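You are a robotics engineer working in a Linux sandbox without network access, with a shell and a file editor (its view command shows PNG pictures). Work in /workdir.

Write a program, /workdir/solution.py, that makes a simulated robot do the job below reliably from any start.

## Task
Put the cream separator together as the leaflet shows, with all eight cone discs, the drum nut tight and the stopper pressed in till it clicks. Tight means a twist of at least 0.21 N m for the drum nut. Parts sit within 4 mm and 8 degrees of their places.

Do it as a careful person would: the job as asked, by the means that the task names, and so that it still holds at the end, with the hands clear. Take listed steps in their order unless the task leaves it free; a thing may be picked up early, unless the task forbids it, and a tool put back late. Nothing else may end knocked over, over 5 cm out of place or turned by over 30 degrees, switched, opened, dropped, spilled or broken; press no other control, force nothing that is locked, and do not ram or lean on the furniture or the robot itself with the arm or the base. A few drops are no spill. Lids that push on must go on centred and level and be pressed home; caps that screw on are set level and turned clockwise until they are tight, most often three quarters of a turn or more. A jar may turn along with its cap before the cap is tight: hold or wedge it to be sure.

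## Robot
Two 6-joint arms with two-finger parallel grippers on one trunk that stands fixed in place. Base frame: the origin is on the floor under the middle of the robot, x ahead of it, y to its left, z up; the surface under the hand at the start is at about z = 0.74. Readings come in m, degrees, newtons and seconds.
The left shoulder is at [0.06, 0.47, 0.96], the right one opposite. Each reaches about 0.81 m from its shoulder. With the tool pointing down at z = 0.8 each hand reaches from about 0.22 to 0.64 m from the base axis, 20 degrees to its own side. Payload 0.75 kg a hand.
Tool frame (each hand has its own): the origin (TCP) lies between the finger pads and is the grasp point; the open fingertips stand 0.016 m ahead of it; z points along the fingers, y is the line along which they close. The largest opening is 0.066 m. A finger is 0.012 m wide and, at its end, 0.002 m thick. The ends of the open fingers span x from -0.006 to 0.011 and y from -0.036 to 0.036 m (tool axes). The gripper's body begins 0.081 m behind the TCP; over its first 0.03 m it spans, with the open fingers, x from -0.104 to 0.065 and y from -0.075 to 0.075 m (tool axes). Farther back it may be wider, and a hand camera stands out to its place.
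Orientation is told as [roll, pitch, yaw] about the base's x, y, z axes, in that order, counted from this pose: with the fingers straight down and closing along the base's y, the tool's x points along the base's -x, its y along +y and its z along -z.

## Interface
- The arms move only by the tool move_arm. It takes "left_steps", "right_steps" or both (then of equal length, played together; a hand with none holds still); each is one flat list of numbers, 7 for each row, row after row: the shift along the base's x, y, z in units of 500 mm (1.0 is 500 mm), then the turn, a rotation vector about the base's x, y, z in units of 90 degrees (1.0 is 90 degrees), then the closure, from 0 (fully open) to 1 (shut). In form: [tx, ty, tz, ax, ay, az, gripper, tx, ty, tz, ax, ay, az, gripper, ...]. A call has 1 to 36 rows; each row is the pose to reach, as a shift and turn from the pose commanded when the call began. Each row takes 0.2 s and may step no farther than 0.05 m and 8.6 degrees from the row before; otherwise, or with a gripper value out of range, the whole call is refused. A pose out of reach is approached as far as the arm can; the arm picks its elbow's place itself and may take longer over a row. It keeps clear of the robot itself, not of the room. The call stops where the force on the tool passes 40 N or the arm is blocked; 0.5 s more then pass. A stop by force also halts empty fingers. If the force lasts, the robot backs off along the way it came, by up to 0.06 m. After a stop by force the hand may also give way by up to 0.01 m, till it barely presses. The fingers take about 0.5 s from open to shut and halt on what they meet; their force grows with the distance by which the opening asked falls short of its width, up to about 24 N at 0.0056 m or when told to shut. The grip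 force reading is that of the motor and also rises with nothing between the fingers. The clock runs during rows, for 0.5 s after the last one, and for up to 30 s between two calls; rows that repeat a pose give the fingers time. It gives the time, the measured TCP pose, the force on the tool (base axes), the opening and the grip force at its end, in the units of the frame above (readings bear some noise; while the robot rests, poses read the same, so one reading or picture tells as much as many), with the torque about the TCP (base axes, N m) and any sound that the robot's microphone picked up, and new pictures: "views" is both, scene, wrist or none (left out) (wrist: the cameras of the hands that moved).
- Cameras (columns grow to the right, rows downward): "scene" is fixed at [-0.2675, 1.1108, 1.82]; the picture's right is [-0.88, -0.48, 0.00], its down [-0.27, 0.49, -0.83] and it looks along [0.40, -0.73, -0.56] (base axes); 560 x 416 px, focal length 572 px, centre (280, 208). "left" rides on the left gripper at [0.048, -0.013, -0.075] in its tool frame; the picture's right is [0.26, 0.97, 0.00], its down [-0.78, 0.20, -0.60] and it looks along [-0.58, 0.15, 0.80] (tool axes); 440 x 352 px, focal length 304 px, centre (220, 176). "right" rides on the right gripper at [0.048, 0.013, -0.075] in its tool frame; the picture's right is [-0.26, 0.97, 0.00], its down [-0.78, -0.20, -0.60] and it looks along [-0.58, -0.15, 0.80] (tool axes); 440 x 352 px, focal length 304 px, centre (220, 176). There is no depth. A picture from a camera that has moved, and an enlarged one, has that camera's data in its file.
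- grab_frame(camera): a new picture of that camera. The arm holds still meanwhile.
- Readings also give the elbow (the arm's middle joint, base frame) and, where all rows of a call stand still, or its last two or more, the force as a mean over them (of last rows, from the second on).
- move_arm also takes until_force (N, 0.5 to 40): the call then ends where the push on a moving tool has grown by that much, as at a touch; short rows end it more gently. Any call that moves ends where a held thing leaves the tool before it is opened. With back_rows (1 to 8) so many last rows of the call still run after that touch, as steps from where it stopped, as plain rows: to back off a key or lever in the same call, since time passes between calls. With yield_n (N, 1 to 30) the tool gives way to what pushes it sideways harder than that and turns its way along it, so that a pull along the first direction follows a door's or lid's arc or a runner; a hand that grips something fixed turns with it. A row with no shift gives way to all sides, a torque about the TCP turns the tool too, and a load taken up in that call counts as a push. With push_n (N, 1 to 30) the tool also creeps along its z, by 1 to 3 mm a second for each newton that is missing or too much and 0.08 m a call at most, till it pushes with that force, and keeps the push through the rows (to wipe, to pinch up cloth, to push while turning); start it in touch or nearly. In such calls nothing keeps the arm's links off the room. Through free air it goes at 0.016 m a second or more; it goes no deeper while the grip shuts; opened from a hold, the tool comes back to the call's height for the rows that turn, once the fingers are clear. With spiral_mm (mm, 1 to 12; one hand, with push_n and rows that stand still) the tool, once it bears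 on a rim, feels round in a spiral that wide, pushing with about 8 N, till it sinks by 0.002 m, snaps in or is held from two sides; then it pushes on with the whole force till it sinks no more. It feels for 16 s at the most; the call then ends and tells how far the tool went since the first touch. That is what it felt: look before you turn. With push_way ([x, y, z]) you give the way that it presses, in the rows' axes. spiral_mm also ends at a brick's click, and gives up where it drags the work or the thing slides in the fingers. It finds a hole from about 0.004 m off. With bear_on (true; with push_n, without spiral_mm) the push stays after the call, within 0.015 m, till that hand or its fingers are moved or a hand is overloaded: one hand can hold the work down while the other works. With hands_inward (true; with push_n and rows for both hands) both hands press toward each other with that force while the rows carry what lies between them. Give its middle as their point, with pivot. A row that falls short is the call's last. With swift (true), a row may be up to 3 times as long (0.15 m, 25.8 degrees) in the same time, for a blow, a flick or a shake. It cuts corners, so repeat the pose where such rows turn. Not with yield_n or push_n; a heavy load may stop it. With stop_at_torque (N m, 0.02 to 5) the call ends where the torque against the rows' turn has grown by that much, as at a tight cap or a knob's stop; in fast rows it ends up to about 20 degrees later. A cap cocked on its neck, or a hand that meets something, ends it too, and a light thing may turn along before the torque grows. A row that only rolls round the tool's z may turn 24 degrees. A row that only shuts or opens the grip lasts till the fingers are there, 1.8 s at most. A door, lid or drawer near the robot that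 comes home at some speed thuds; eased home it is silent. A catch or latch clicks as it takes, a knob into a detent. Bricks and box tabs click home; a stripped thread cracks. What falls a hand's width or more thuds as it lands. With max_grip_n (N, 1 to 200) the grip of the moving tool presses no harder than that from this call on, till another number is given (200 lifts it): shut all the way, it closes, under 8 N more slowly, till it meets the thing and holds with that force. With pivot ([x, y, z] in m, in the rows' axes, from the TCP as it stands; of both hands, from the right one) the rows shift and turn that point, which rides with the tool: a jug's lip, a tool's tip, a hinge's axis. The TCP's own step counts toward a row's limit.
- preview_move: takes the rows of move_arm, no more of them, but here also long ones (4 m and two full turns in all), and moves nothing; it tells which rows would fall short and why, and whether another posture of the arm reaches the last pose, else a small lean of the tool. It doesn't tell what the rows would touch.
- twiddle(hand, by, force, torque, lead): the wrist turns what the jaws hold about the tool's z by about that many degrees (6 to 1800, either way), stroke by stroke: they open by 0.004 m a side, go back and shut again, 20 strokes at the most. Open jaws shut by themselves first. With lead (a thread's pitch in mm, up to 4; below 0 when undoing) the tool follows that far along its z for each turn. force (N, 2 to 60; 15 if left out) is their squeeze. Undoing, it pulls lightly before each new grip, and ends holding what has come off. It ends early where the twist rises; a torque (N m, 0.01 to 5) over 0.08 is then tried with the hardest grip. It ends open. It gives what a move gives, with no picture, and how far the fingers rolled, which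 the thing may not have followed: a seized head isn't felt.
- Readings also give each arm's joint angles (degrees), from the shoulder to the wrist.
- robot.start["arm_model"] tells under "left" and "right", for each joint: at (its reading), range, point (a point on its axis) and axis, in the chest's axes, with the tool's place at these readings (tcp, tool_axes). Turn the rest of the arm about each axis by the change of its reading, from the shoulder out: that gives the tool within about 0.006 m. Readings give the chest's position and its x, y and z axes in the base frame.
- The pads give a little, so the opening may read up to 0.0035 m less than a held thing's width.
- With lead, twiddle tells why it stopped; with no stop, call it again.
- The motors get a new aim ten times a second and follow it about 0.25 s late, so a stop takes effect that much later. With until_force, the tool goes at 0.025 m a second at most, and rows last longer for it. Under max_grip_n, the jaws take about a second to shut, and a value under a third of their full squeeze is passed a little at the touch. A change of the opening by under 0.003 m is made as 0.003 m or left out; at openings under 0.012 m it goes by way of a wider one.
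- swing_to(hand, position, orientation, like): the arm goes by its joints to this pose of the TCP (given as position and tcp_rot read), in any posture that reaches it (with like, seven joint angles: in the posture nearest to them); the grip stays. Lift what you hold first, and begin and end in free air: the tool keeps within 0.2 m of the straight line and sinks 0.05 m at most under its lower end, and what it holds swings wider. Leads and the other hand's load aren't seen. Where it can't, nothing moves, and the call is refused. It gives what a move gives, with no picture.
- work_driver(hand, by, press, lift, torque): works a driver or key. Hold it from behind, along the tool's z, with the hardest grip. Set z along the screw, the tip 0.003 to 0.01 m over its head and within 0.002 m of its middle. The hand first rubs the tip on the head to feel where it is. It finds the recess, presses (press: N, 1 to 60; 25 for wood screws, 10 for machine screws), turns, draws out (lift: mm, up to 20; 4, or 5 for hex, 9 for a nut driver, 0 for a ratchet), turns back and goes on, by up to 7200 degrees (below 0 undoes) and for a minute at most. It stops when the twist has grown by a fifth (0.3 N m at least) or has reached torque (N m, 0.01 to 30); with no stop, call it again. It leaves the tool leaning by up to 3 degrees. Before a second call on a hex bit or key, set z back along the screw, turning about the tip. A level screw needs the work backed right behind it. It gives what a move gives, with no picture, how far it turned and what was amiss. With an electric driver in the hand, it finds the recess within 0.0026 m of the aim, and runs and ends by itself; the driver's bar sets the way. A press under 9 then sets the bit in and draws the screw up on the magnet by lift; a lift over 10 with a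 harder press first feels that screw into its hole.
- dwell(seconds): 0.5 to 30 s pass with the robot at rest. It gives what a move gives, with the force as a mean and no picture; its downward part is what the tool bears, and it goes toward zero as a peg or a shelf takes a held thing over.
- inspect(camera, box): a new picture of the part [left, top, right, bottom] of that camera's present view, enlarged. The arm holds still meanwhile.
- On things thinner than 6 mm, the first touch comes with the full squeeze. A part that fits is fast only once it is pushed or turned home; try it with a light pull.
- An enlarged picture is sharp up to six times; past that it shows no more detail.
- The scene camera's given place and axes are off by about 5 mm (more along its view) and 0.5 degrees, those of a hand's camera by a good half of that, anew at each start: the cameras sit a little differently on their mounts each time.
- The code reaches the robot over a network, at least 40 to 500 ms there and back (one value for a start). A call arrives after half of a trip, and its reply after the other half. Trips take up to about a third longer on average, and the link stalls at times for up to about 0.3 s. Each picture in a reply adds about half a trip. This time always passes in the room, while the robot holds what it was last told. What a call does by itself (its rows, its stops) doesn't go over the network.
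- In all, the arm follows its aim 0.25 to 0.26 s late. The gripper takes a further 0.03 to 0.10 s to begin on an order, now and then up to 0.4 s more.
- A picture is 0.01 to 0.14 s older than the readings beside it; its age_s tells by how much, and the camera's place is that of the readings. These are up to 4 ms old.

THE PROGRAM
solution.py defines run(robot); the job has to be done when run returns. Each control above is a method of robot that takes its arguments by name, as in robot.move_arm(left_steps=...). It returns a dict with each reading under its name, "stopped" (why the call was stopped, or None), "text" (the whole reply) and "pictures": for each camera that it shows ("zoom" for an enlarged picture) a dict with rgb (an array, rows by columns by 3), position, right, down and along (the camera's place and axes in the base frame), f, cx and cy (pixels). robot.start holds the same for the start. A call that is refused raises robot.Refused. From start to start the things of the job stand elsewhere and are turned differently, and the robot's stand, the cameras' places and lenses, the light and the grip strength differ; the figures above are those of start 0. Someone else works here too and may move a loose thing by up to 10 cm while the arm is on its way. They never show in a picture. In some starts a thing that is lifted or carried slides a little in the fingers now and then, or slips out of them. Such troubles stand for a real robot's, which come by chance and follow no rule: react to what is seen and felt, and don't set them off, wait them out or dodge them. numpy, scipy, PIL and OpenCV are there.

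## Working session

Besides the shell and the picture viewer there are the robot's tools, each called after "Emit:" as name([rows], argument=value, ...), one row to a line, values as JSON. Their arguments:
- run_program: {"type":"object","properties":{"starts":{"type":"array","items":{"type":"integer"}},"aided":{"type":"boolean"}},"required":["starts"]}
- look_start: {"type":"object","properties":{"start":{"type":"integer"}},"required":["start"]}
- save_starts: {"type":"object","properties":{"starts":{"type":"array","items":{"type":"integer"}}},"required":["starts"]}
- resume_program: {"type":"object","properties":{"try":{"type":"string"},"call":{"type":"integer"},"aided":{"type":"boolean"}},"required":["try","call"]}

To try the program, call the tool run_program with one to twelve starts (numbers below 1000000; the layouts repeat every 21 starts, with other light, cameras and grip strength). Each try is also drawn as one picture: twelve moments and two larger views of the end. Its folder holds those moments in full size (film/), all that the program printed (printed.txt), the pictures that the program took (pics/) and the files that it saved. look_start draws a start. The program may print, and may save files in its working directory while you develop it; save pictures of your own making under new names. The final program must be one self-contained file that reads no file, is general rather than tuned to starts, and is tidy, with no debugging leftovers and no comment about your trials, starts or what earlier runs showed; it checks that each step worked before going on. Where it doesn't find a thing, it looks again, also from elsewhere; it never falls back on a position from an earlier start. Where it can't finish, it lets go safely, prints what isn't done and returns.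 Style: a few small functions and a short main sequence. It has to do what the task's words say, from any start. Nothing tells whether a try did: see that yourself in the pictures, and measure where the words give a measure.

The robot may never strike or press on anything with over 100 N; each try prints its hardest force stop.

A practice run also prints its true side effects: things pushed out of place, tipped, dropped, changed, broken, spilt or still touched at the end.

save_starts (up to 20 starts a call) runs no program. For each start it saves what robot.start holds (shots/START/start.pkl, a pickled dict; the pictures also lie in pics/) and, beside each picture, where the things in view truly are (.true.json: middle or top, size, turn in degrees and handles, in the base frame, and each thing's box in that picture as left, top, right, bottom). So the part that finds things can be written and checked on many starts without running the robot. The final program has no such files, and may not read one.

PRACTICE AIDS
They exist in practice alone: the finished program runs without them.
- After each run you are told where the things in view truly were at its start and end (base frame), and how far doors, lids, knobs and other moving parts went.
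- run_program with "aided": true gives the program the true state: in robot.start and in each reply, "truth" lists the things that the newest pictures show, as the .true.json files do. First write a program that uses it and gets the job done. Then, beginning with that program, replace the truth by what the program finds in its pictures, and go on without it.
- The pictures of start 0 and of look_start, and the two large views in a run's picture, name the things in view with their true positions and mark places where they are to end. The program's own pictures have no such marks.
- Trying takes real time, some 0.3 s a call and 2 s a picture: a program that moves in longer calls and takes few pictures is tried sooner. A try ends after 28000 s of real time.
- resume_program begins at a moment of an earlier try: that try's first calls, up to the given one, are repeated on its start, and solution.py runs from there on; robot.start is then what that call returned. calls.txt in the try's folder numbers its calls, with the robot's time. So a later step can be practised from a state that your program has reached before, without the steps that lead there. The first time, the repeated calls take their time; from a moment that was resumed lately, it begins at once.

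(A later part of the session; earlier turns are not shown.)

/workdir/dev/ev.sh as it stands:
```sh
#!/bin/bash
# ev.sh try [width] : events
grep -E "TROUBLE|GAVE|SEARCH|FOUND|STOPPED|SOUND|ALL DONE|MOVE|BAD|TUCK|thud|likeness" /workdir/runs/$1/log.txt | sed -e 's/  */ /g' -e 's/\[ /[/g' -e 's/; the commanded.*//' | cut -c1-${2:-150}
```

Emit:
run_program(starts=[0,1,5,7], aided=true)

```text
start 0: the program ran to its end; ended at 1160 s after 565 calls; force stops 0; side effects: none; picture: runs/056_start0/film.png
truly, at the start (base frame, m): drum base middle [0.257, -0.197, 0.787], turned -101.0 degrees; sealing ring middle [0.329, -0.301, 0.754], turned -83.0 degrees; disc carrier middle [0.436, -0.054, 0.769], turned -20.0 degrees; cone disc middle [0.239, 0.172, 0.771], turned -88.0 degrees; cone disc middle [0.243, 0.086, 0.771], turned -88.0 degrees; cone disc middle [0.246, 0.0, 0.771], turned -88.0 degrees; cone disc middle [0.25, -0.086, 0.771], turned -88.0 degrees; cone disc middle [0.325, 0.175, 0.771], turned -88.0 degrees; cone disc middle [0.329, 0.089, 0.771], turned -88.0 degrees; cone disc middle [0.332, 0.003, 0.771], turned -88.0 degrees; cone disc middle [0.336, -0.083, 0.771], turned -88.0 degrees; necked top disc middle [0.615, -0.008, 0.759], turned -7.0 degrees; drum hood middle [0.486, 0.125, 0.777], turned -179.0 degrees; skim milk spout middle [0.352, -0.483, 0.779], turned 139.0 degrees; cream spout middle [0.707, -0.306, 0.756], turned 31.0 degrees; float chamber middle [0.38, -0.819, 0.76], turned -28.0 degrees
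truly, at the end (base frame, m): drum base middle [0.473, -0.25, 0.897], turned -90.0 degrees; cone disc middle [0.239, 0.172, 0.771], turned -88.0 degrees; cone disc middle [0.243, 0.086, 0.771], turned -88.0 degrees; cone disc middle [0.246, 0.0, 0.771], turned -88.0 degrees; cone disc middle [0.325, 0.175, 0.771], turned -88.0 degrees; cone disc middle [0.329, 0.089, 0.771], turned -88.0 degrees; cone disc middle [0.332, 0.003, 0.771], turned -88.0 degrees; drum hood middle [0.473, -0.25, 0.899], turned 153.0 degrees; skim milk spout middle [0.352, -0.483, 0.779], turned 139.0 degrees; cream spout middle [0.707, -0.306, 0.756], turned 31.0 degrees; float chamber middle [0.38, -0.819, 0.76], turned -28.0 degrees; milk float middle [0.524, -0.024, 0.749], turned 107.0 degrees; milk tank middle [0.645, -0.622, 0.785], turned 45.0 degrees; drum nut middle [0.473, -0.25, 0.95], turned -92.0 degrees; seal rest middle [0.327, -0.301, 0.746], turned 7.0 degrees
truly, parts that move: cream separator crank turns from 0 (shut) to 360 (open) degrees: 0 at the start, 0 to 0 on the way, 0 at the end

start 1: the program ran to its end; ended at 1459 s after 688 calls; force stops 0; side effects: none; picture: runs/056_start1/film.png
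truly, at the start (base frame, m): drum base middle [0.342, -0.226, 0.787], turned 59.0 degrees; sealing ring middle [0.33, -0.401, 0.754], turned -92.0 degrees; disc carrier middle [0.686, -0.342, 0.769], turned -62.0 degrees; cone disc middle [0.323, 0.176, 0.771], turned -97.0 degrees; cone disc middle [0.313, 0.091, 0.771], turned -97.0 degrees; cone disc middle [0.302, 0.006, 0.771], turned -97.0 degrees; cone disc middle [0.292, -0.08, 0.771], turned -97.0 degrees; cone disc middle [0.408, 0.166, 0.771], turned -97.0 degrees; cone disc middle [0.398, 0.081, 0.771], turned -97.0 degrees; cone disc middle [0.388, -0.004, 0.771], turned -97.0 degrees; cone disc middle [0.378, -0.09, 0.771], turned -97.0 degrees; necked top disc middle [0.504, 0.044, 0.759], turned 164.0 degrees; drum hood middle [0.52, 0.186, 0.777], turned -91.0 degrees; skim milk spout middle [0.352, -0.569, 0.779], turned -91.0 degrees; cream spout middle [0.486, -0.491, 0.756], turned -83.0 degrees; float chamber middle [0.342, -0.769, 0.76], turned -100.0 degrees
truly, at the end (base frame, m): drum base middle [0.523, -0.3, 0.897], turned 1.0 degrees; disc carrier middle [0.524, -0.301, 0.887], turned -110.0 degrees; cone disc middle [0.322, 0.175, 0.771], turned -97.0 degrees; cone disc middle [0.312, 0.09, 0.771], turned -97.0 degrees; cone disc middle [0.302, 0.004, 0.771], turned -97.0 degrees; cone disc middle [0.406, 0.163, 0.771], turned -95.0 degrees; cone disc middle [0.397, 0.079, 0.771], turned -97.0 degrees; cone disc middle [0.387, -0.006, 0.771], turned -97.0 degrees; cone disc middle [0.377, -0.091, 0.771], turned -97.0 degrees; necked top disc middle [0.524, -0.301, 0.885], turned 95.0 degrees; drum hood middle [0.57, 0.167, 0.771], turned -150.0 degrees; skim milk spout middle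 [0.352, -0.569, 0.779], turned -91.0 degrees; cream spout middle [0.486, -0.491, 0.756], turned -83.0 degrees; float chamber middle [0.342, -0.769, 0.76], turned -100.0 degrees; milk float middle [0.53, -0.148, 0.749], turned -85.0 degrees; milk tank middle [0.649, -0.79, 0.785], turned 169.0 degrees
truly, parts that move: cream separator crank turns from 0 (shut) to 360 (open) degrees: 0 at the start, 0 to 0 on the way, 0 at the end

start 5: the program ran to its end; ended at 1176 s after 633 calls; force stops 0; side effects: none; picture: runs/056_start5/film.png
truly, at the start (base frame, m): drum base middle [0.333, -0.158, 0.787], turned 173.0 degrees; sealing ring middle [0.315, -0.269, 0.754], turned -83.0 degrees; disc carrier middle [0.63, -0.027, 0.769], turned -141.0 degrees; cone disc middle [0.299, 0.247, 0.771], turned -88.0 degrees; cone disc middle [0.302, 0.161, 0.771], turned -88.0 degrees; cone disc middle [0.305, 0.075, 0.771], turned -88.0 degrees; cone disc middle [0.308, -0.011, 0.771], turned -88.0 degrees; cone disc middle [0.385, 0.25, 0.771], turned -88.0 degrees; cone disc middle [0.388, 0.164, 0.771], turned -88.0 degrees; cone disc middle [0.391, 0.078, 0.771], turned -88.0 degrees; cone disc middle [0.394, -0.008, 0.771], turned -88.0 degrees; necked top disc middle [0.611, 0.083, 0.759], turned -138.0 degrees; drum hood middle [0.528, 0.243, 0.777], turned 42.0 degrees; skim milk spout middle [0.343, -0.425, 0.779], turned -103.0 degrees; cream spout middle [0.531, -0.449, 0.756], turned -128.0 degrees; float chamber middle [0.347, -0.714, 0.76], turned -51.0 degrees
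truly, at the end (base frame, m): drum base middle [0.523, -0.2, 0.897], turned -179.0 degrees; cone disc middle [0.299, 0.247, 0.771], turned -88.0 degrees; cone disc middle [0.302, 0.161, 0.771], turned -88.0 degrees; cone disc middle [0.305, 0.075, 0.771], turned -88.0 degrees; cone disc middle [0.385, 0.25, 0.771], turned -88.0 degrees; cone disc middle [0.388, 0.164, 0.771], turned -88.0 degrees; cone disc middle [0.391, 0.078, 0.771], turned -88.0 degrees; cone disc middle [0.394, -0.008, 0.771], turned -88.0 degrees; drum hood middle [0.523, -0.2, 0.899], turned -106.0 degrees; skim milk spout middle [0.343, -0.425, 0.779], turned -103.0 degrees; cream spout middle [0.531, -0.449, 0.756], turned -128.0 degrees; float chamber middle [0.347, -0.714, 0.76], turned -51.0 degrees; milk float middle [0.492, -0.052, 0.749], turned 111.0 degrees; milk tank middle [0.797, -0.649, 0.785], turned 39.0 degrees; drum nut middle [0.523, -0.2, 0.95], turned -132.0 degrees; tank stopper middle [0.654, -0.305, 0.795], turned -90.0 degrees
truly, parts that move: cream separator crank turns from 0 (shut) to 360 (open) degrees: 0 at the start, 0 to 0 on the way, 0 at the end

start 7: the program ran to its end; ended at 1384 s after 770 calls; force stops 0; side effects: none; picture: runs/056_start7/film.png
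truly, at the start (base frame, m): drum base middle [0.259, -0.193, 0.787], turned 4.0 degrees; sealing ring middle [0.297, -0.328, 0.754], turned -106.0 degrees; disc carrier middle [0.672, -0.29, 0.769], turned 58.0 degrees; cone disc middle [0.258, 0.212, 0.771], turned -88.0 degrees; cone disc middle [0.26, 0.126, 0.771], turned -88.0 degrees; cone disc middle [0.263, 0.04, 0.771], turned -88.0 degrees; cone disc middle [0.265, -0.046, 0.771], turned -88.0 degrees; cone disc middle [0.344, 0.215, 0.771], turned -88.0 degrees; cone disc middle [0.346, 0.129, 0.771], turned -88.0 degrees; cone disc middle [0.349, 0.043, 0.771], turned -88.0 degrees; cone disc middle [0.351, -0.043, 0.771], turned -88.0 degrees; necked top disc middle [0.449, 0.263, 0.759], turned -134.0 degrees; drum hood middle [0.464, -0.066, 0.777], turned -55.0 degrees; skim milk spout middle [0.28, -0.523, 0.779], turned -89.0 degrees; cream spout middle [0.471, -0.436, 0.756], turned -13.0 degrees; float chamber middle [0.421, -0.785, 0.76], turned 96.0 degrees
truly, at the end (base frame, m): drum base middle [0.473, -0.25, 0.897], turned -90.0 degrees; cone disc middle [0.258, 0.212, 0.771], turned -88.0 degrees; cone disc middle [0.26, 0.126, 0.771], turned -88.0 degrees; cone disc middle [0.263, 0.04, 0.771], turned -88.0 degrees; cone disc middle [0.344, 0.215, 0.771], turned -88.0 degrees; cone disc middle [0.346, 0.129, 0.771], turned -88.0 degrees; cone disc middle [0.349, 0.043, 0.771], turned -88.0 degrees; cone disc middle [0.351, -0.043, 0.771], turned -88.0 degrees; drum hood middle [0.474, -0.249, 0.899], turned -130.0 degrees; skim milk spout middle [0.28, -0.523, 0.779], turned -89.0 degrees; cream spout middle [0.471, -0.436, 0.756], turned -13.0 degrees; float chamber middle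 [0.421, -0.785, 0.76], turned 96.0 degrees; milk float middle [0.604, -0.141, 0.749], turned 29.0 degrees; milk tank middle [0.649, -0.681, 0.785], turned -26.0 degrees; drum nut middle [0.473, -0.25, 0.95], turned 109.0 degrees; tank stopper middle [0.615, -0.389, 0.795], turned -88.0 degrees
truly, parts that move: cream separator crank turns from 0 (shut) to 360 (open) degrees: 0 at the start, 0 to 0 on the way, 0 at the end
```

```bash
cd /workdir; ls runs | tail -8; wc -l src/*.py; dev/ev.sh 056_start1 200 | tail -80
```

```text
055_start73
055_start75
055_start80
055_start81
056_start0
056_start1
056_start5
056_start7
    87 src/a_head.py
    44 src/b_kin.py
   253 src/c_arm.py
   234 src/d_parts.py
   291 src/e_vision.py
   165 src/f_plan.py
   255 src/g_bench.py
   236 src/h_plan.py
   387 src/i_work.py
   106 src/j_job.py
  2058 total
[231] likeness [0.659, -0.354, 0.752] 0 0.39 False
[231] likeness [0.666, -0.351, 0.74] 1 0.51 True
[231] likeness [0.662, -0.361, 0.748] 0 0.49 True
[235] FOUND disc carrier [0.666, -0.351, 0.74]
[235] MOVED False disc carrier rel [141. -46.9 0.2] lean [0.3 -0.1] yaw 0 aside 148.3 over -117.7
[235] MOVE disc carrier [0.666, -0.351, 0.74] right cost 2.7 tilt 20 side 1 az 60 12 to drum base [0.525, -0.304]
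[274] MOVED True disc carrier rel [0.8 -0.2 119.5] lean [-1. -0.4] yaw -48 aside 0.8 over 2.1
[274] MOVE cone disc [0.296, -0.081, 0.762] right cost 2.3 tilt 10 side 1 az 0 324 to drum base [0.525, -0.304]
[287] MOVE drop cone disc 2 [0.299, -0.076, 0.84]
[289] TROUBLE dropped
[294] MOVE landed cone disc [0.293, -0.078, 0.775] tilt 37
[296] SEARCH cone disc [0.294, -0.084, 0.769]
[304] likeness [0.296, -0.083, 0.772] 26 0.36 True
[304] likeness [0.294, -0.084, 0.769] 37 0.5 True
[304] likeness [0.295, -0.084, 0.77] 35 0.5 True
[304] likeness [0.299, -0.077, 0.74] 0 0.3 False
[304] likeness [0.297, -0.091, 0.739] 24 0.27 True
[304] likeness [0.339, 0.223, 0.74] 0 0.38 False
[304] likeness [0.339, 0.221, 0.739] 3 0.33 True
[304] likeness [0.438, 0.018, 0.74] 0 0.28 False
[304] likeness [0.296, -0.09, 0.744] 27 0.3 True
[304] likeness [0.299, -0.077, 0.752] 0 0.28 False
[304] likeness [0.292, -0.087, 0.757] 40 0.3 True
[304] likeness [0.295, -0.088, 0.755] 30 0.47 True
[304] likeness [0.299, -0.085, 0.756] 32 0.44 True
[308] FOUND cone disc [0.293, -0.084, 0.77]
[308] MOVED False cone disc rel [-231.5 219.5 29.9] lean [16.4 30.5] yaw -7 aside 319.1 over -74.6
[308] MOVE cone disc [0.293, -0.084, 0.77] right cost 1.9 tilt 20 side 1 az 72 48 to drum base [0.525, -0.304]
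[348] MOVED True cone disc rel [-0.6 -0.8 123.4] lean [0.2 -0.2] yaw -25 aside 0.9 over 1.6
[348] MOVE necked disc [0.508, 0.042, 0.739] right cost 2.7 tilt 30 side 1 az 60 0 to drum base [0.525, -0.304]
[368] MOVE drop necked disc 3 [0.501, 0.034, 0.819]
[370] TROUBLE dropped
[375] MOVE landed necked disc [0.498, 0.035, 0.759] tilt 0
[378] look l free BAD sup 0.29/567 ch [0. 0. 0. 0. 0. 0.] necked disc rel [-16.9 345.1 -0.9] lean [0. 0.] | 
[380] MOVED False necked disc rel [-22.6 336.6 -1.2] lean [0.2 0. ] yaw -3 aside 337.5 over -127.1
[380] MOVE necked disc [0.503, 0.033, 0.739] right cost 2.5 tilt 30 side 1 az 72 0 to drum base [0.525, -0.304]
[430] MOVED True necked disc rel [1.1 0. 127. ] lean [-0.8 0.1] yaw -74 aside 1.1 over 1.4
[430] MOVE drum hood [0.526, 0.184, 0.739] left cost 3.7 tilt 20 side 1 az 348 312 to mark [0.5, 0.012]
[446] MOVE drop drum hood 3 [0.527, 0.18, 0.826]
[447] SOUND thud
[447] TEXT heard: thud
[448] TROUBLE dropped
[453] MOVE landed drum hood [0.525, 0.164, 0.771] tilt 112
[455] look l free BAD sup 0.14/690 ch [0. 0. 0. 0. 0. 0.] drum hood rel [0.8 487.4 -0.6] lean [0. 0.] | 
[457] look l free BAD sup 0.17/644 ch [0. 0. 0. 0. 0. 0.] drum hood rel [0.8 487.4 -0.6] lean [0. 0.] | 
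[459] look l free BAD sup 0.14/674 ch [0. 0. 0. 0. 0. 0.] drum hood rel [0.8 487.4 -0.6] lean [0. 0.] | 
[459] SEARCH drum hood [0.526, 0.184, 0.739]
[467] likeness [0.512, 0.192, 0.786] 113 0.49 False
[467] likeness [0.513, 0.192, 0.785] 113 0.42 True
[471] FOUND drum hood [0.515, 0.193, 0.784]
[471] MOVED False drum hood rel [-10.3 496.4 43.7] lean [23.9 -47.4] yaw 119 aside 181.3 over 75.7
[471] MOVE stopper [0.623, -0.491, 0.744] right cost 5.4 tilt 20 side 1 az 24 60 to mark [0.435, 0.193]
[509] MOVE laydown
[519] MOVED laydown [0.305, -0.196, 0.75] [28.6 -49.5]
[521] MOVED True stopper rel [-251.9 152.2 5. ] lean [25.4 -51.2] yaw -75 aside 380.2 over 4.9
[524] look l free BAD sup 0.04/544 ch [0. 0. 0. 0. 0. 0.] drum hood rel [61.1 496.3 43.7] lean [23.9 -47.4] | 
[526] look l free BAD sup 0.07/484 ch [0. 0. 0. 0. 0. 0.] drum hood rel [61.1 496.3 43.7] lean [23.9 -47.4] | 
[528] look l free BAD sup 0.12/699 ch [0. 0. 0. 0. 0. 0.] drum hood rel [61.1 496.3 43.7] lean [23.9 -47.4] | 
[528] SEARCH drum hood [0.586, 0.193, 0.784]
[536] likeness [0.516, 0.18, 0.786] 113 0.53 False
[536] likeness [0.516, 0.179, 0.784] 112 0.54 True
[536] likeness [0.516, 0.179, 0.784] 112 0.54 True
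[540] FOUND drum hood [0.516, 0.179, 0.784]
[540] MOVE stopper [0.273, -0.151, 0.745] right cost 9.0 tilt 50 side 1 az 300 72 to mark [0.452, 0.179]
[587] TROUBLE something is in the way of the right hand
[587] MOVE laydown
[599] MOVED laydown [0.305, -0.196, 0.75] [28.6 -49.5]
[602] SEARCH stopper [0.281, -0.146, 0.743]
[610] likeness [0.277, -0.148, 0.746] 86 0.36 False
[610] likeness [0.291, -0.141, 0.746] 86 0.28 False
[614] FOUND stopper [0.279, -0.145, 0.745]
[614] MOVED False stopper rel [-246. 158.1 5.4] lean [26.9 -50.4] yaw -62 aside 367.0 over 5.3
[617] GAVE UP the drum hood is not in its place
[617] MOVE drum nut [0.555, -0.073, 0.739] right cost 0.8 tilt 20 side 1 az 48 12 to drum base [0.525, -0.304]
[639] MOVE drop drum nut 2 [0.554, -0.074, 0.799]
[641] TROUBLE dropped
[648] MOVED False drum nut rel [29.6 230.1 -1.3] lean [-1.9 -1.1] yaw -1 aside 232.2 over -203.7
[648] MOVE drum nut [0.555, -0.073, 0.739] right cost 0.8 tilt 20 side 1 az 24 12 to drum base [0.525, -0.304]
[684] MOVED True drum nut rel [2.1 -0.7 203.3] lean [-2.3 0. ] yaw -13 aside 1.9 over 0.9
[684] ALL DONE
```

```bash
cd /workdir; cat src/j_job.py; cat dev/r15.py
```

```text
# ---------------------------------------------------------------- the job

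@dataclass
class Step:
    """A step of the leaflet, in mm over the table and degrees from the crank's side; the fields are those of a place."""
    name: str
    onto: str
    entry: float
    seat: float
    release: float = 0
    yaw: float = None
    twist: float = 0
    slant: float = 0
    fasten: object = None

    def part(self, bench):
        return min(bench.named(self.name), key=lambda part: np.linalg.norm(part.place() - bench.right.shoulder))

    def place(self, bench):
        anchor = next(part for part in bench.stack if part.name == self.onto)
        top = max(part.level() + part.kind.height for part in bench.stack)
        yaw = None if self.yaw is None else bench.stack[0].yaw() + self.yaw * DEG
        return Place(anchor, self.seat * MM, top, self.entry * MM, self.release * MM, yaw, self.twist * DEG,
                     self.slant * DEG, self.fasten)


DRUM = [Step("drum base", "housing", 122, 110.3, twist=108),
        Step("sealing ring", "drum base", 143, 118, 133.5, slant=20),
        Step("disc carrier", "drum base", 192, 118),
        *[Step("cone disc", "drum base", 163, 122 + 4 * i, max(138, 128 + 4 * i)) for i in range(8)],
        Step("necked disc", "drum base", 163, 154),
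        Step("drum hood", "drum base", 135, 122),
        Step("drum nut", "drum base", 206, 197.5, 203, twist=72, fasten=tighten)]
COVERS = [Step("skim milk spout", "housing", 125, 114, yaw=125),
          Step("cream spout", "skim milk spout", 194, 186, yaw=-125),
          Step("float chamber", "cream spout", 219, 211.7),
          Step("float", "float chamber", 236, 224, 236),
          Step("bowl", "float chamber", 253, 246.3),
          Step("stopper", "bowl", 275, 259, 263.5, fasten=press)]


def foreseen(bench, steps):
    """The bench as it will be after these steps."""
    later = copy.copy(bench)
    for step in steps:
        part, place = step.part(later), step.place(later)
        seated = Thing(step.name, frame(place.at(place.seat), turn((place.yaw or 0) * Z)), Filter())
        later.things, later.stack = [seated, *(thing for thing in later.things if thing is not part)], [*later.stack, seated]
    return later


def make_way(bench, steps, bearable):
    """Moves those parts to better places that would be hard to bring once the stack has grown."""
    for index, step in enumerate(steps):
        thing = step.part(bench)
        for _ in range(0 if thing.kind.stand else 6):
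            later = foreseen(bench, steps[:index])
            waiting = plan(later, thing, step.place(later)).cost
            if waiting < bearable:
                break
            hold = relay(bench, later, thing, step.place(later))
            if hold.cost < min(waiting, 2 * HARD):
                move(bench, thing, hold)
            elif waiting < 2 * HARD or not push(bench, later, thing):
                break


def assemble(bench, step):
    """Puts a part in its place, and goes on till it is seen to sit there."""
    for thing in [thing for thing in bench.things if thing.missed and thing not in bench.stack]:
        if not bench.inspect(thing):
            bench.search(thing)
    thing, place, settings = step.part(bench), step.place(bench), 0
    for _ in range(8):
        hold = plan(bench, thing, place)
        if place.slant and place.has(thing) and thing.level() < place.release - 5 * MM:
            tuck(bench, thing, place)
            settings += 0.5
        elif hold.cost > CRAMPED and not place.has(thing) and push(bench, bench, thing):
            continue
        elif hold.cost < np.inf:
            settings += move(bench, thing, hold) and hold.place is place
        if place.has(thing) and (settings if step.fasten else place.seats(thing, settings) or hold.cost == np.inf):
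            if not place.seats(thing):
                expect(thing, place)
            bench.stack.append(thing)
            return
    raise Trouble(f"the {thing.name} is not in its place")


def run(robot):
    bench = Bench(robot)
    try:
        bench.survey()
        make_way(bench, DRUM + COVERS, 2 * HARD - 3)
        for step in DRUM:
            assemble(bench, step)
        make_way(bench, COVERS, EASY)
        for step in COVERS:
            assemble(bench, step)
    except Trouble as trouble:
        left = (DRUM + COVERS)[len(bench.stack[1:]):]
        print(f"Not finished, since {trouble}. Still to go in: {', '.join(step.name for step in left)}.")
    bench.park()
# full job with drops put in
DROPS={"drum base","sealing ring","disc carrier","cone disc","necked disc","drum hood","drum nut"};ORDER=[0,1,2,3,11,12,13]
_tr=travel;_DROPPED={};_RNG=np.random.default_rng(int(time.time()))
def travel(arm,goal,points,load=()):
    held=[t for t in _B[0].things if t.holder is arm]
    if held and held[0].name in DROPS and held[0].name not in _DROPPED:
        t=held[0];_DROPPED[t.name]=1;rows=route(arm,goal,points,load);k=int(_RNG.integers(2,9))
        arm.play(rows[:k]);log(' MOVE drop',t.name,k,t.place().round(3).tolist())
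        arm.grip(min(arm.gap+14*MM,FULL_GAP));arm.grip(0)
        if arm.holds(t.kind): arm.grip(FULL_GAP);arm.stay(3);arm.grip(0)
        raise Slip('dropped')
    return _tr(arm,goal,points,load)
@_wrap(None,'break_off')
def _(f,b,t,*a):
    f(b,t,*a);rep=b.right.robot.move_arm(right_steps=[0,0,0,0,0,0,b.right.closure],views='both')
    for x in rep.get('truth',[]):
        if TN.get(x['name'],x['name'])==t.name and (t.name!='cone disc' or x['tilt']>3 or abs(x['centre'][2]-.771)>.002 and x['centre'][2]<.85): log(' MOVE landed',t.name,x['centre'],'tilt',x['tilt'])
def run(robot):
    bench,first=devstart(robot)
    try:
        bench.survey()
        for i in ORDER:
            log('STEP',i,STEPS[i].name)
            t=STEPS[i].part(bench)
            if i==11: STEPS[i].seat=126
            if i==13: STEPS[i].fasten=None;STEPS[i].twist=0;STEPS[i].seat=203
            try:
                assemble(bench,STEPS[i])
            except Trouble as e:
                log('GAVE UP',e)
                if t not in bench.things: bench.things.append(t)
                if t.holder: t.holder=None
                bench.things.remove(t)
                if i in(0,14,15,16,18): break
        log('ALL DONE')
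    except Trouble as e: log('GAVE UP',e)
    bench.park()
```

```bash
cd /workdir; cat src/a_head.py src/b_kin.py src/c_arm.py
```

```text
"""Puts the cream separator together.

The hand cameras find every part by fitting its outline to the pictures. The same fits calibrate the soft arms.
Each part is then picked, measured in the hand, set in its place and checked there.
"""
import contextlib
import copy
import dataclasses
import functools
import itertools
from dataclasses import dataclass

import cv2
import numpy as np
from scipy.spatial import ConvexHull
from scipy.spatial.transform import Rotation

MM, DEG = 1e-3, np.pi / 180
TABLE = 0.74
X, Y, Z = np.eye(3)


class Trouble(Exception):
    """A step did not work."""


class Slip(Trouble):
    """What a hand held has left it."""


# ---------------------------------------------------------------- geometry

def turn(vector):
    return cv2.Rodrigues(np.asarray(vector, float))[0]


def turn_between(start, end):
    return cv2.Rodrigues(end[:3, :3] @ start[:3, :3].T)[0].ravel()


def frame(position=(0, 0, 0), rotation=np.eye(3)):
    pose = np.eye(4)
    pose[:3, :3], pose[:3, 3] = rotation, position
    return pose


def nudged(pose, shift, spin=(0, 0, 0)):
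    return frame(pose[:3, 3] + shift, turn(spin) @ pose[:3, :3])


def between(start, end, part):
    return nudged(start, part * (end[:3, 3] - start[:3, 3]), part * turn_between(start, end))


def strides(start, end, length, angle):
    """How many steps of at most this length and angle lie between two poses."""
    return max(np.linalg.norm(end[:3, 3] - start[:3, 3]) / length, np.linalg.norm(turn_between(start, end)) / angle)


def apply(pose, points):
    return points @ pose[:3, :3].T + pose[:3, 3]


def inverse(pose):
    return frame(-pose[:3, :3].T @ pose[:3, 3], pose[:3, :3].T)


def unit(vectors):
    return vectors / (np.linalg.norm(vectors, axis=-1, keepdims=True) + 1e-12)


def wrap(angle, period=2 * np.pi):
    return (angle + period / 2) % period - period / 2


def heading(angle):
    return np.array([np.cos(angle), np.sin(angle), 0.0])


def bearing(vector):
    return np.arctan2(vector[1], vector[0])


def pointing(yaw, tilt=0.0, roll=0.0):
    """Tool axes with the fingers down, leant by tilt towards the direction yaw and by roll to its left."""
    return turn(yaw * Z) @ turn(-tilt * Y) @ turn(roll * X) @ np.diag([-1.0, 1, -1])


# ---------------------------------------------------------------- kinematics

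LINKS = np.array([[0, 0, 0], [0.06, 0, 0.3], [0, 0, 0.3], [0, 0, 0], [0, 0, 0], [0, 0, 0.1997]])
AXES = np.array([Z, Y, Y, Z, Y, Z])
LOWEST = np.array([-120, -95, 33, -120, 13, -168]) * DEG
HIGHEST = np.array([120, 68, 170, 120, 119, 168]) * DEG


def chain(joints, shoulder):
    """Each joint's axis and place, and the tool's pose."""
    place, rotation, axes, places = shoulder, np.eye(3), [], []
    for angle, axis, link in zip(joints, AXES, LINKS):
        axes.append(rotation @ axis)
        places.append(place)
        rotation = rotation @ turn(angle * axis)
        place = place + rotation @ link
    return np.array(axes), np.array(places), frame(place, rotation)


def solve(pose, shoulder):
    """Joint angles for a tool pose, elbow up. Beyond the reach the elbow comes out straight."""
    upper, fore, crook = np.linalg.norm(LINKS[1]), LINKS[2, 2], np.arctan2(LINKS[1, 0], LINKS[1, 2])
    wrist = pose[:3, 3] - pose[:3, 2] * LINKS[5, 2] - shoulder
    elbow = np.arccos(np.clip((wrist @ wrist - upper ** 2 - fore ** 2) / (2 * upper * fore), -1, 1))
    lean = np.arctan2(np.hypot(*wrist[:2]), wrist[2]) - np.arctan2(fore * np.sin(elbow), upper + fore * np.cos(elbow))
    hand = (turn(bearing(wrist) * Z) @ turn((lean + elbow) * Y)).T @ pose[:3, :3]
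    return np.array([bearing(wrist), lean - crook, elbow + crook, np.arctan2(hand[1, 2], hand[0, 2]),
                     np.arccos(np.clip(hand[2, 2], -1, 1)), np.arctan2(hand[2, 1], -hand[2, 0])])


def within_limits(joints):
    return bool(np.all((joints > LOWEST) & (joints < HIGHEST)))


def gravity_torques(axes, places, tool):
    masses = ((0.8, places[1] + 0.7 * (places[2] - places[1]), 2), (0.7, places[2] + 0.6 * (places[3] - places[2]), 3),
              (0.9, places[3] + 0.08 * tool[:3, 2], 6))
    torques = np.zeros(6)
    for mass, centre, borne_by in masses:
        lever = centre - places
        torques[:borne_by] += (9.81 * mass * (axes[:, 1] * lever[:, 0] - axes[:, 0] * lever[:, 1]))[:borne_by]
    return torques


# ---------------------------------------------------------------- estimation

class Filter:
    """One Gaussian over the errors of both arms and the poses of all things."""

    def __init__(self):
        self.mean, self.cov = np.zeros(0), np.zeros((0, 0))

    def add(self, spread):
        slots = np.arange(len(self.mean), len(self.mean) + len(spread))
        self.mean, self.cov = np.pad(self.mean, (0, len(spread))), np.pad(self.cov, (0, len(spread)))
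        self.forget(slots, spread)
        return slots

    def forget(self, slots, spread, keep=0.0):
        self.mean[slots] *= keep
        self.cov[slots] *= keep
        self.cov[:, slots] *= keep
        self.cov[slots, slots] += (1 - keep ** 2) * np.square(spread)

    def update(self, jacobian, prior, change, posterior):
        gain = np.linalg.solve(prior, jacobian @ self.cov).T
        self.mean += gain @ change
        self.cov -= gain @ (prior - posterior) @ gain.T
        self.cov = (self.cov + self.cov.T) / 2


# ---------------------------------------------------------------- arms

FULL_GAP, REACH = 0.066, 0.585
FRICTION = np.array([0.17, 0.2, 0.5, 0.17, 0.1, 0.37]) * DEG
STICTION, SOFTNESS = 0.3 * DEG, np.array([0, 0.15, 0.16, 0.35, 0.35, 0]) * DEG
DRIFT = np.array([0.06, 0.06, 0.08, 0.15, 0.15, 0.15]) * DEG


class Arm:
    """One arm: its calibration, and moves that allow for the friction in its joints."""

    def __init__(self, robot, name, belief):
        self.robot, self.name, self.belief = robot, name, belief
        self.side = 1 if name == "right" else -1
        self.shoulder = np.array([0.06, -0.47 * self.side, 0.96])
        self.zero = belief.add(np.array([1, 1, 1, 2, 2, 4]) * DEG)
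        self.sag = belief.add(np.array([0, 0.05, 0.1, 0.3, 0.3, 0]) * DEG)
        self.drift = belief.add(DRIFT)
        self.foot = belief.add(np.full(3, 1.5 * MM))
        self.mount = belief.add([3 * MM] * 3 + [0.3 * DEG] * 3)
        self.visited, self.clicked = np.zeros(6), False
        self.read(robot.start)
        self.lens = inverse(chain(self.joints, self.shoulder)[2]) @ camera_pose(robot.start["pictures"][name])
        self.slack, self.closure, self.retreat = np.zeros(6), 0.0, Z
        self.aim = self.command(self.joints)

    def read(self, reply):
        roll, pitch, yaw = np.radians(reply[self.name + "_tcp_rot"])
        self.joints = solve(frame(reply[self.name + "_position"], pointing(yaw, -pitch, roll)), self.shoulder)
        self.gap, self.reply = reply[self.name + "_finger_gap"], reply
        self.clicked |= any(sound in reply["text"] for sound in ("snap", "click"))
        self.visit(self.joints)

    def force(self):
        return np.array(self.reply[self.name + "_ft_force"])

    def visit(self, joints):
        """The part of the joints' error that depends on posture fades with the way from where it was seen."""
        self.belief.forget(self.drift, DRIFT, keep=np.exp(-np.abs(joints - self.visited).sum() / 1.5))
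        self.visited = joints

    def error(self, joints):
        mean = self.belief.mean
        return mean[self.zero] + mean[self.drift] + mean[self.sag] * gravity_torques(*chain(joints, self.shoulder))

    def tool(self, joints=None):
        """The tool's true pose at these joint readings."""
        joints = self.joints if joints is None else joints
        return chain(joints + self.error(joints), self.shoulder + self.belief.mean[self.foot])[2]

    def camera_in_tool(self):
        mount = self.belief.mean[self.mount]
        return nudged(self.lens, mount[:3], mount[3:])

    def joints_for(self, pose):
        joints = solve(pose, self.shoulder + self.belief.mean[self.foot])
        return joints - self.error(joints - self.belief.mean[self.zero])

    def jacobian(self, point, slots, joints=None):
        """How a frame that rides with the tool at this point moves with the state; slots hold its own error."""
        joints = self.joints if joints is None else joints
        axes, places, tool = chain(joints + self.error(joints), self.shoulder + self.belief.mean[self.foot])
        by_joint = np.hstack([np.cross(axes, point - places), axes]).T
        result = np.zeros((6, len(self.belief.mean)))
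        result[:, self.zero] = result[:, self.drift] = by_joint
        result[:, self.sag] = by_joint * gravity_torques(*chain(joints, self.shoulder))
        result[:3, self.foot] = np.eye(3)
        result[:, slots] = np.kron(np.eye(2), tool[:3, :3])
        return result

    def friction(self, joints):
        band = FRICTION.copy()
        band[1] += 0.07 * DEG * abs(gravity_torques(*chain(joints, self.shoulder))[1])
        return band

    def command(self, joints, lead=0.0):
        """The pose to ask for, so that the soft joints come to these readings and have a lead to spare."""
        return chain(joints + lead + self.slack - SOFTNESS * gravity_torques(*chain(joints, self.shoulder)), self.shoulder)[2]

    def lead(self):
        """By how much each joint is asked to go further than it is."""
        return solve(self.aim, self.shoulder) - solve(self.command(self.joints), self.shoulder)

    def send(self, aims, **options):
        """Runs through commanded poses, and tells whether it got to the last."""
        aims = [between(start, end, part) for start, end in zip([self.aim, *aims], aims)
                for part in np.linspace(0, 1, int(strides(start, end, 46 * MM, 8 * DEG)) + 2)[1:]]
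        if len(aims) > 36:
            return self.send(aims[:24], **options) and self.send(aims[24:], **options)
        rows = [[*(aim - self.aim)[:3, 3] / 0.5, *turn_between(self.aim, aim) / (90 * DEG), self.closure] for aim in aims]
        try:
            self.read(self.robot.move_arm(**{self.name + "_steps": np.ravel(rows).tolist()}, **options))
        except self.robot.Refused as refusal:
            raise Trouble(f"a move was refused: {refusal}") from None
        stop, short = self.reply["stopped"], "out of reach" in self.reply["text"]
        self.aim = aims[-1]
        if stop or short:
            self.rebase(0.0)
        if stop and "torque" not in stop:
            raise (Slip if "left the tool" in stop else Trouble)(f"the {self.name} arm {stop}")
        return not (stop or short)

    def rebase(self, lead):
        """Reckons the commanded pose anew from the readings, since a stop leaves it unknown."""
        self.slack = np.zeros(6)
        self.aim = self.command(self.joints, lead)

    def holds(self, kind):
        return self.gap > 0.3 * kind.grip[3]

    def stay(self, rows=1, **options):
        self.send([self.aim] * rows, **options)

    def play(self, path, touching=False, **options):
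        """Runs through joint readings, aiming ahead of each by the friction, and tells whether it got through.

        Where the aim lies further ahead than friction explains, that is taken for sag, or in touch for a push.
        """
        for first in range(0, len(path), 36):
            furthest, band, travel, aims = self.joints, self.friction(path[-1]), np.zeros(6), []
            lead = np.clip(self.lead(), -band - STICTION, band + STICTION)
            self.slack += 0 if touching else self.lead() - lead
            for goal in path[first:first + 36]:
                step = goal - furthest
                moving = (step * lead > 0) | (np.abs(step) > 0.3 * band)
                ahead = 0.8 * band if touching else np.maximum(np.sign(step) * lead, 0.8 * band)
                lead = np.where(moving, np.sign(step) * ahead, lead)
                travel = np.where(moving, np.where(step * travel > 0, travel, 0) + step, travel)
                furthest = np.where(moving, goal, furthest)
                aims.append(self.command(goal, lead))
            if not self.send(aims, **options):
                return False
            made = np.abs(travel) - np.sign(travel) * (goal - self.joints)
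            slid = (made > np.maximum(0.6 * np.abs(travel), 2.5 * STICTION)) & (not touching)
            self.slack += slid * (self.lead() - np.sign(travel) * band)
        return True

    def ease(self):
        """Stops pushing on what the tool touches."""
        self.play([self.joints], touching=True)

    def bear_down(self, pose, point):
        """Presses down with a point of the tool, harder and harder, till something clicks, and tells whether it did.

        The joints are asked for as much more as they will give, so that the tool does not wander from the pose.
        """
        bias, floor, pose = np.zeros(6), pose[2, 3] - 4 * MM, pose.copy()
        for force in range(4, 50, 2):
            pose[2, 3] = self.tool()[2, 3]
            goal = self.joints_for(pose)
            bias += 0.7 * (goal - self.joints)
            give = SOFTNESS * force * self.jacobian(apply(pose, point), self.mount)[2, self.zero]
            self.send([self.command(goal + bias - give)] * 2)
            if self.clicked or self.tool()[2, 3] < floor or np.linalg.norm(self.force()) > 36:
                break
        self.send([between(self.aim, self.command(goal), part) for part in easing(3)])
        return self.clicked

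    def straight(self, pose, step=10 * MM, **options):
        """Moves the tool along a straight line."""
        start = self.tool()
        parts = easing(strides(start, pose, step, 5 * DEG))
        self.play([self.joints_for(between(start, pose, part)) for part in parts], **options)
        if np.linalg.norm((self.tool() - pose)[:3, 3]) > 22 * MM:
            self.ease()
            raise Trouble(f"something is in the way of the {self.name} hand")

    def rise(self, level):
        """Lifts the tool along its line of retreat to a level, drawing it in where the reach asks for it."""
        start = self.tool()[2, 3]
        parts = easing(max(level - start, 0) / (12 * MM))
        self.play([self.raised(self.joints, start + part * (level - start), self.retreat) for part in parts])

    def raised(self, joints, level, way=Z):
        pose = self.tool(joints)
        pose[:3, 3] += max(level - pose[2, 3], 0) * way
        wrist = pose[:3, 3] - pose[:3, 2] * LINKS[5, 2] - self.shoulder
        pose[:2, 3] -= wrist[:2] * max(0, 1 - np.sqrt(max(REACH ** 2 - wrist[2] ** 2, 0.04)) / np.hypot(*wrist[:2]))
        return self.joints_for(pose)

    def settle(self, pose, point=(0, 0, 0), across=0.7 * MM, upward=1.5 * MM, tries=5):
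        """Brings a point of the tool's frame to where the pose has it, moving only the joints that pay."""
        scale = 1 / np.array([across, across, upward, 1.2 * DEG, 1.2 * DEG, 2.5 * DEG])
        for _ in range(tries):
            tool, band, lead = self.tool(), self.friction(self.joints), self.lead()
            here = apply(tool, np.array(point))
            error = scale * np.concatenate([apply(pose, np.array(point)) - here, turn_between(tool, pose)])
            slopes = scale[:, None] * self.jacobian(here, self.mount)[:, self.zero]
            if error @ error < 1.5:
                return
            if abs(self.force()[2]) > 15:
                return self.ease()
            best, least = None, 0.99 * error @ error
            for chosen in itertools.product((0, 1), repeat=6):
                step = np.linalg.lstsq(slopes * chosen, error, rcond=None)[0] * chosen
                slack = np.clip(band - np.sign(step) * lead, 0, None)
                scatter = np.linalg.norm(slopes, axis=0) * (0.04 * DEG + 0.15 * slack) * chosen
                cost = np.sum((error - slopes @ step) ** 2) + scatter @ scatter
                if cost < least:
                    best, least = step, cost
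            if best is None:
                return
            self.play([self.joints + best * min(1, 6 * DEG / np.abs(best).max())])

    def grip(self, gap, **options):
        self.closure = float(np.clip(1 - gap / FULL_GAP, 0, 1))
        self.stay(2, **options)

    def sweep(self, start, goal, step=28 * MM):
        """Rows that ease from one set of joint readings to another."""
        probes = [chain(start + (goal - start) * part, self.shoulder)[2] for part in np.linspace(0, 1, 7)]
        rows = max(strides(a, b, step, 6 * DEG) for a, b in zip(probes, probes[1:]))
        return [start + (goal - start) * part for part in easing(6 * rows)]


def easing(rows):
    """Parts of a way, no longer than one in so many, with a gentle start and end."""
    speeds = np.concatenate([[0.5], np.ones(int(rows)), [0.5, 0.15]])
    return np.cumsum(speeds) / speeds.sum()


def camera_pose(picture):
    left, _, right = np.linalg.svd(np.column_stack([picture["right"], picture["down"], picture["along"]]))
    return frame(picture["position"], left @ right)
```

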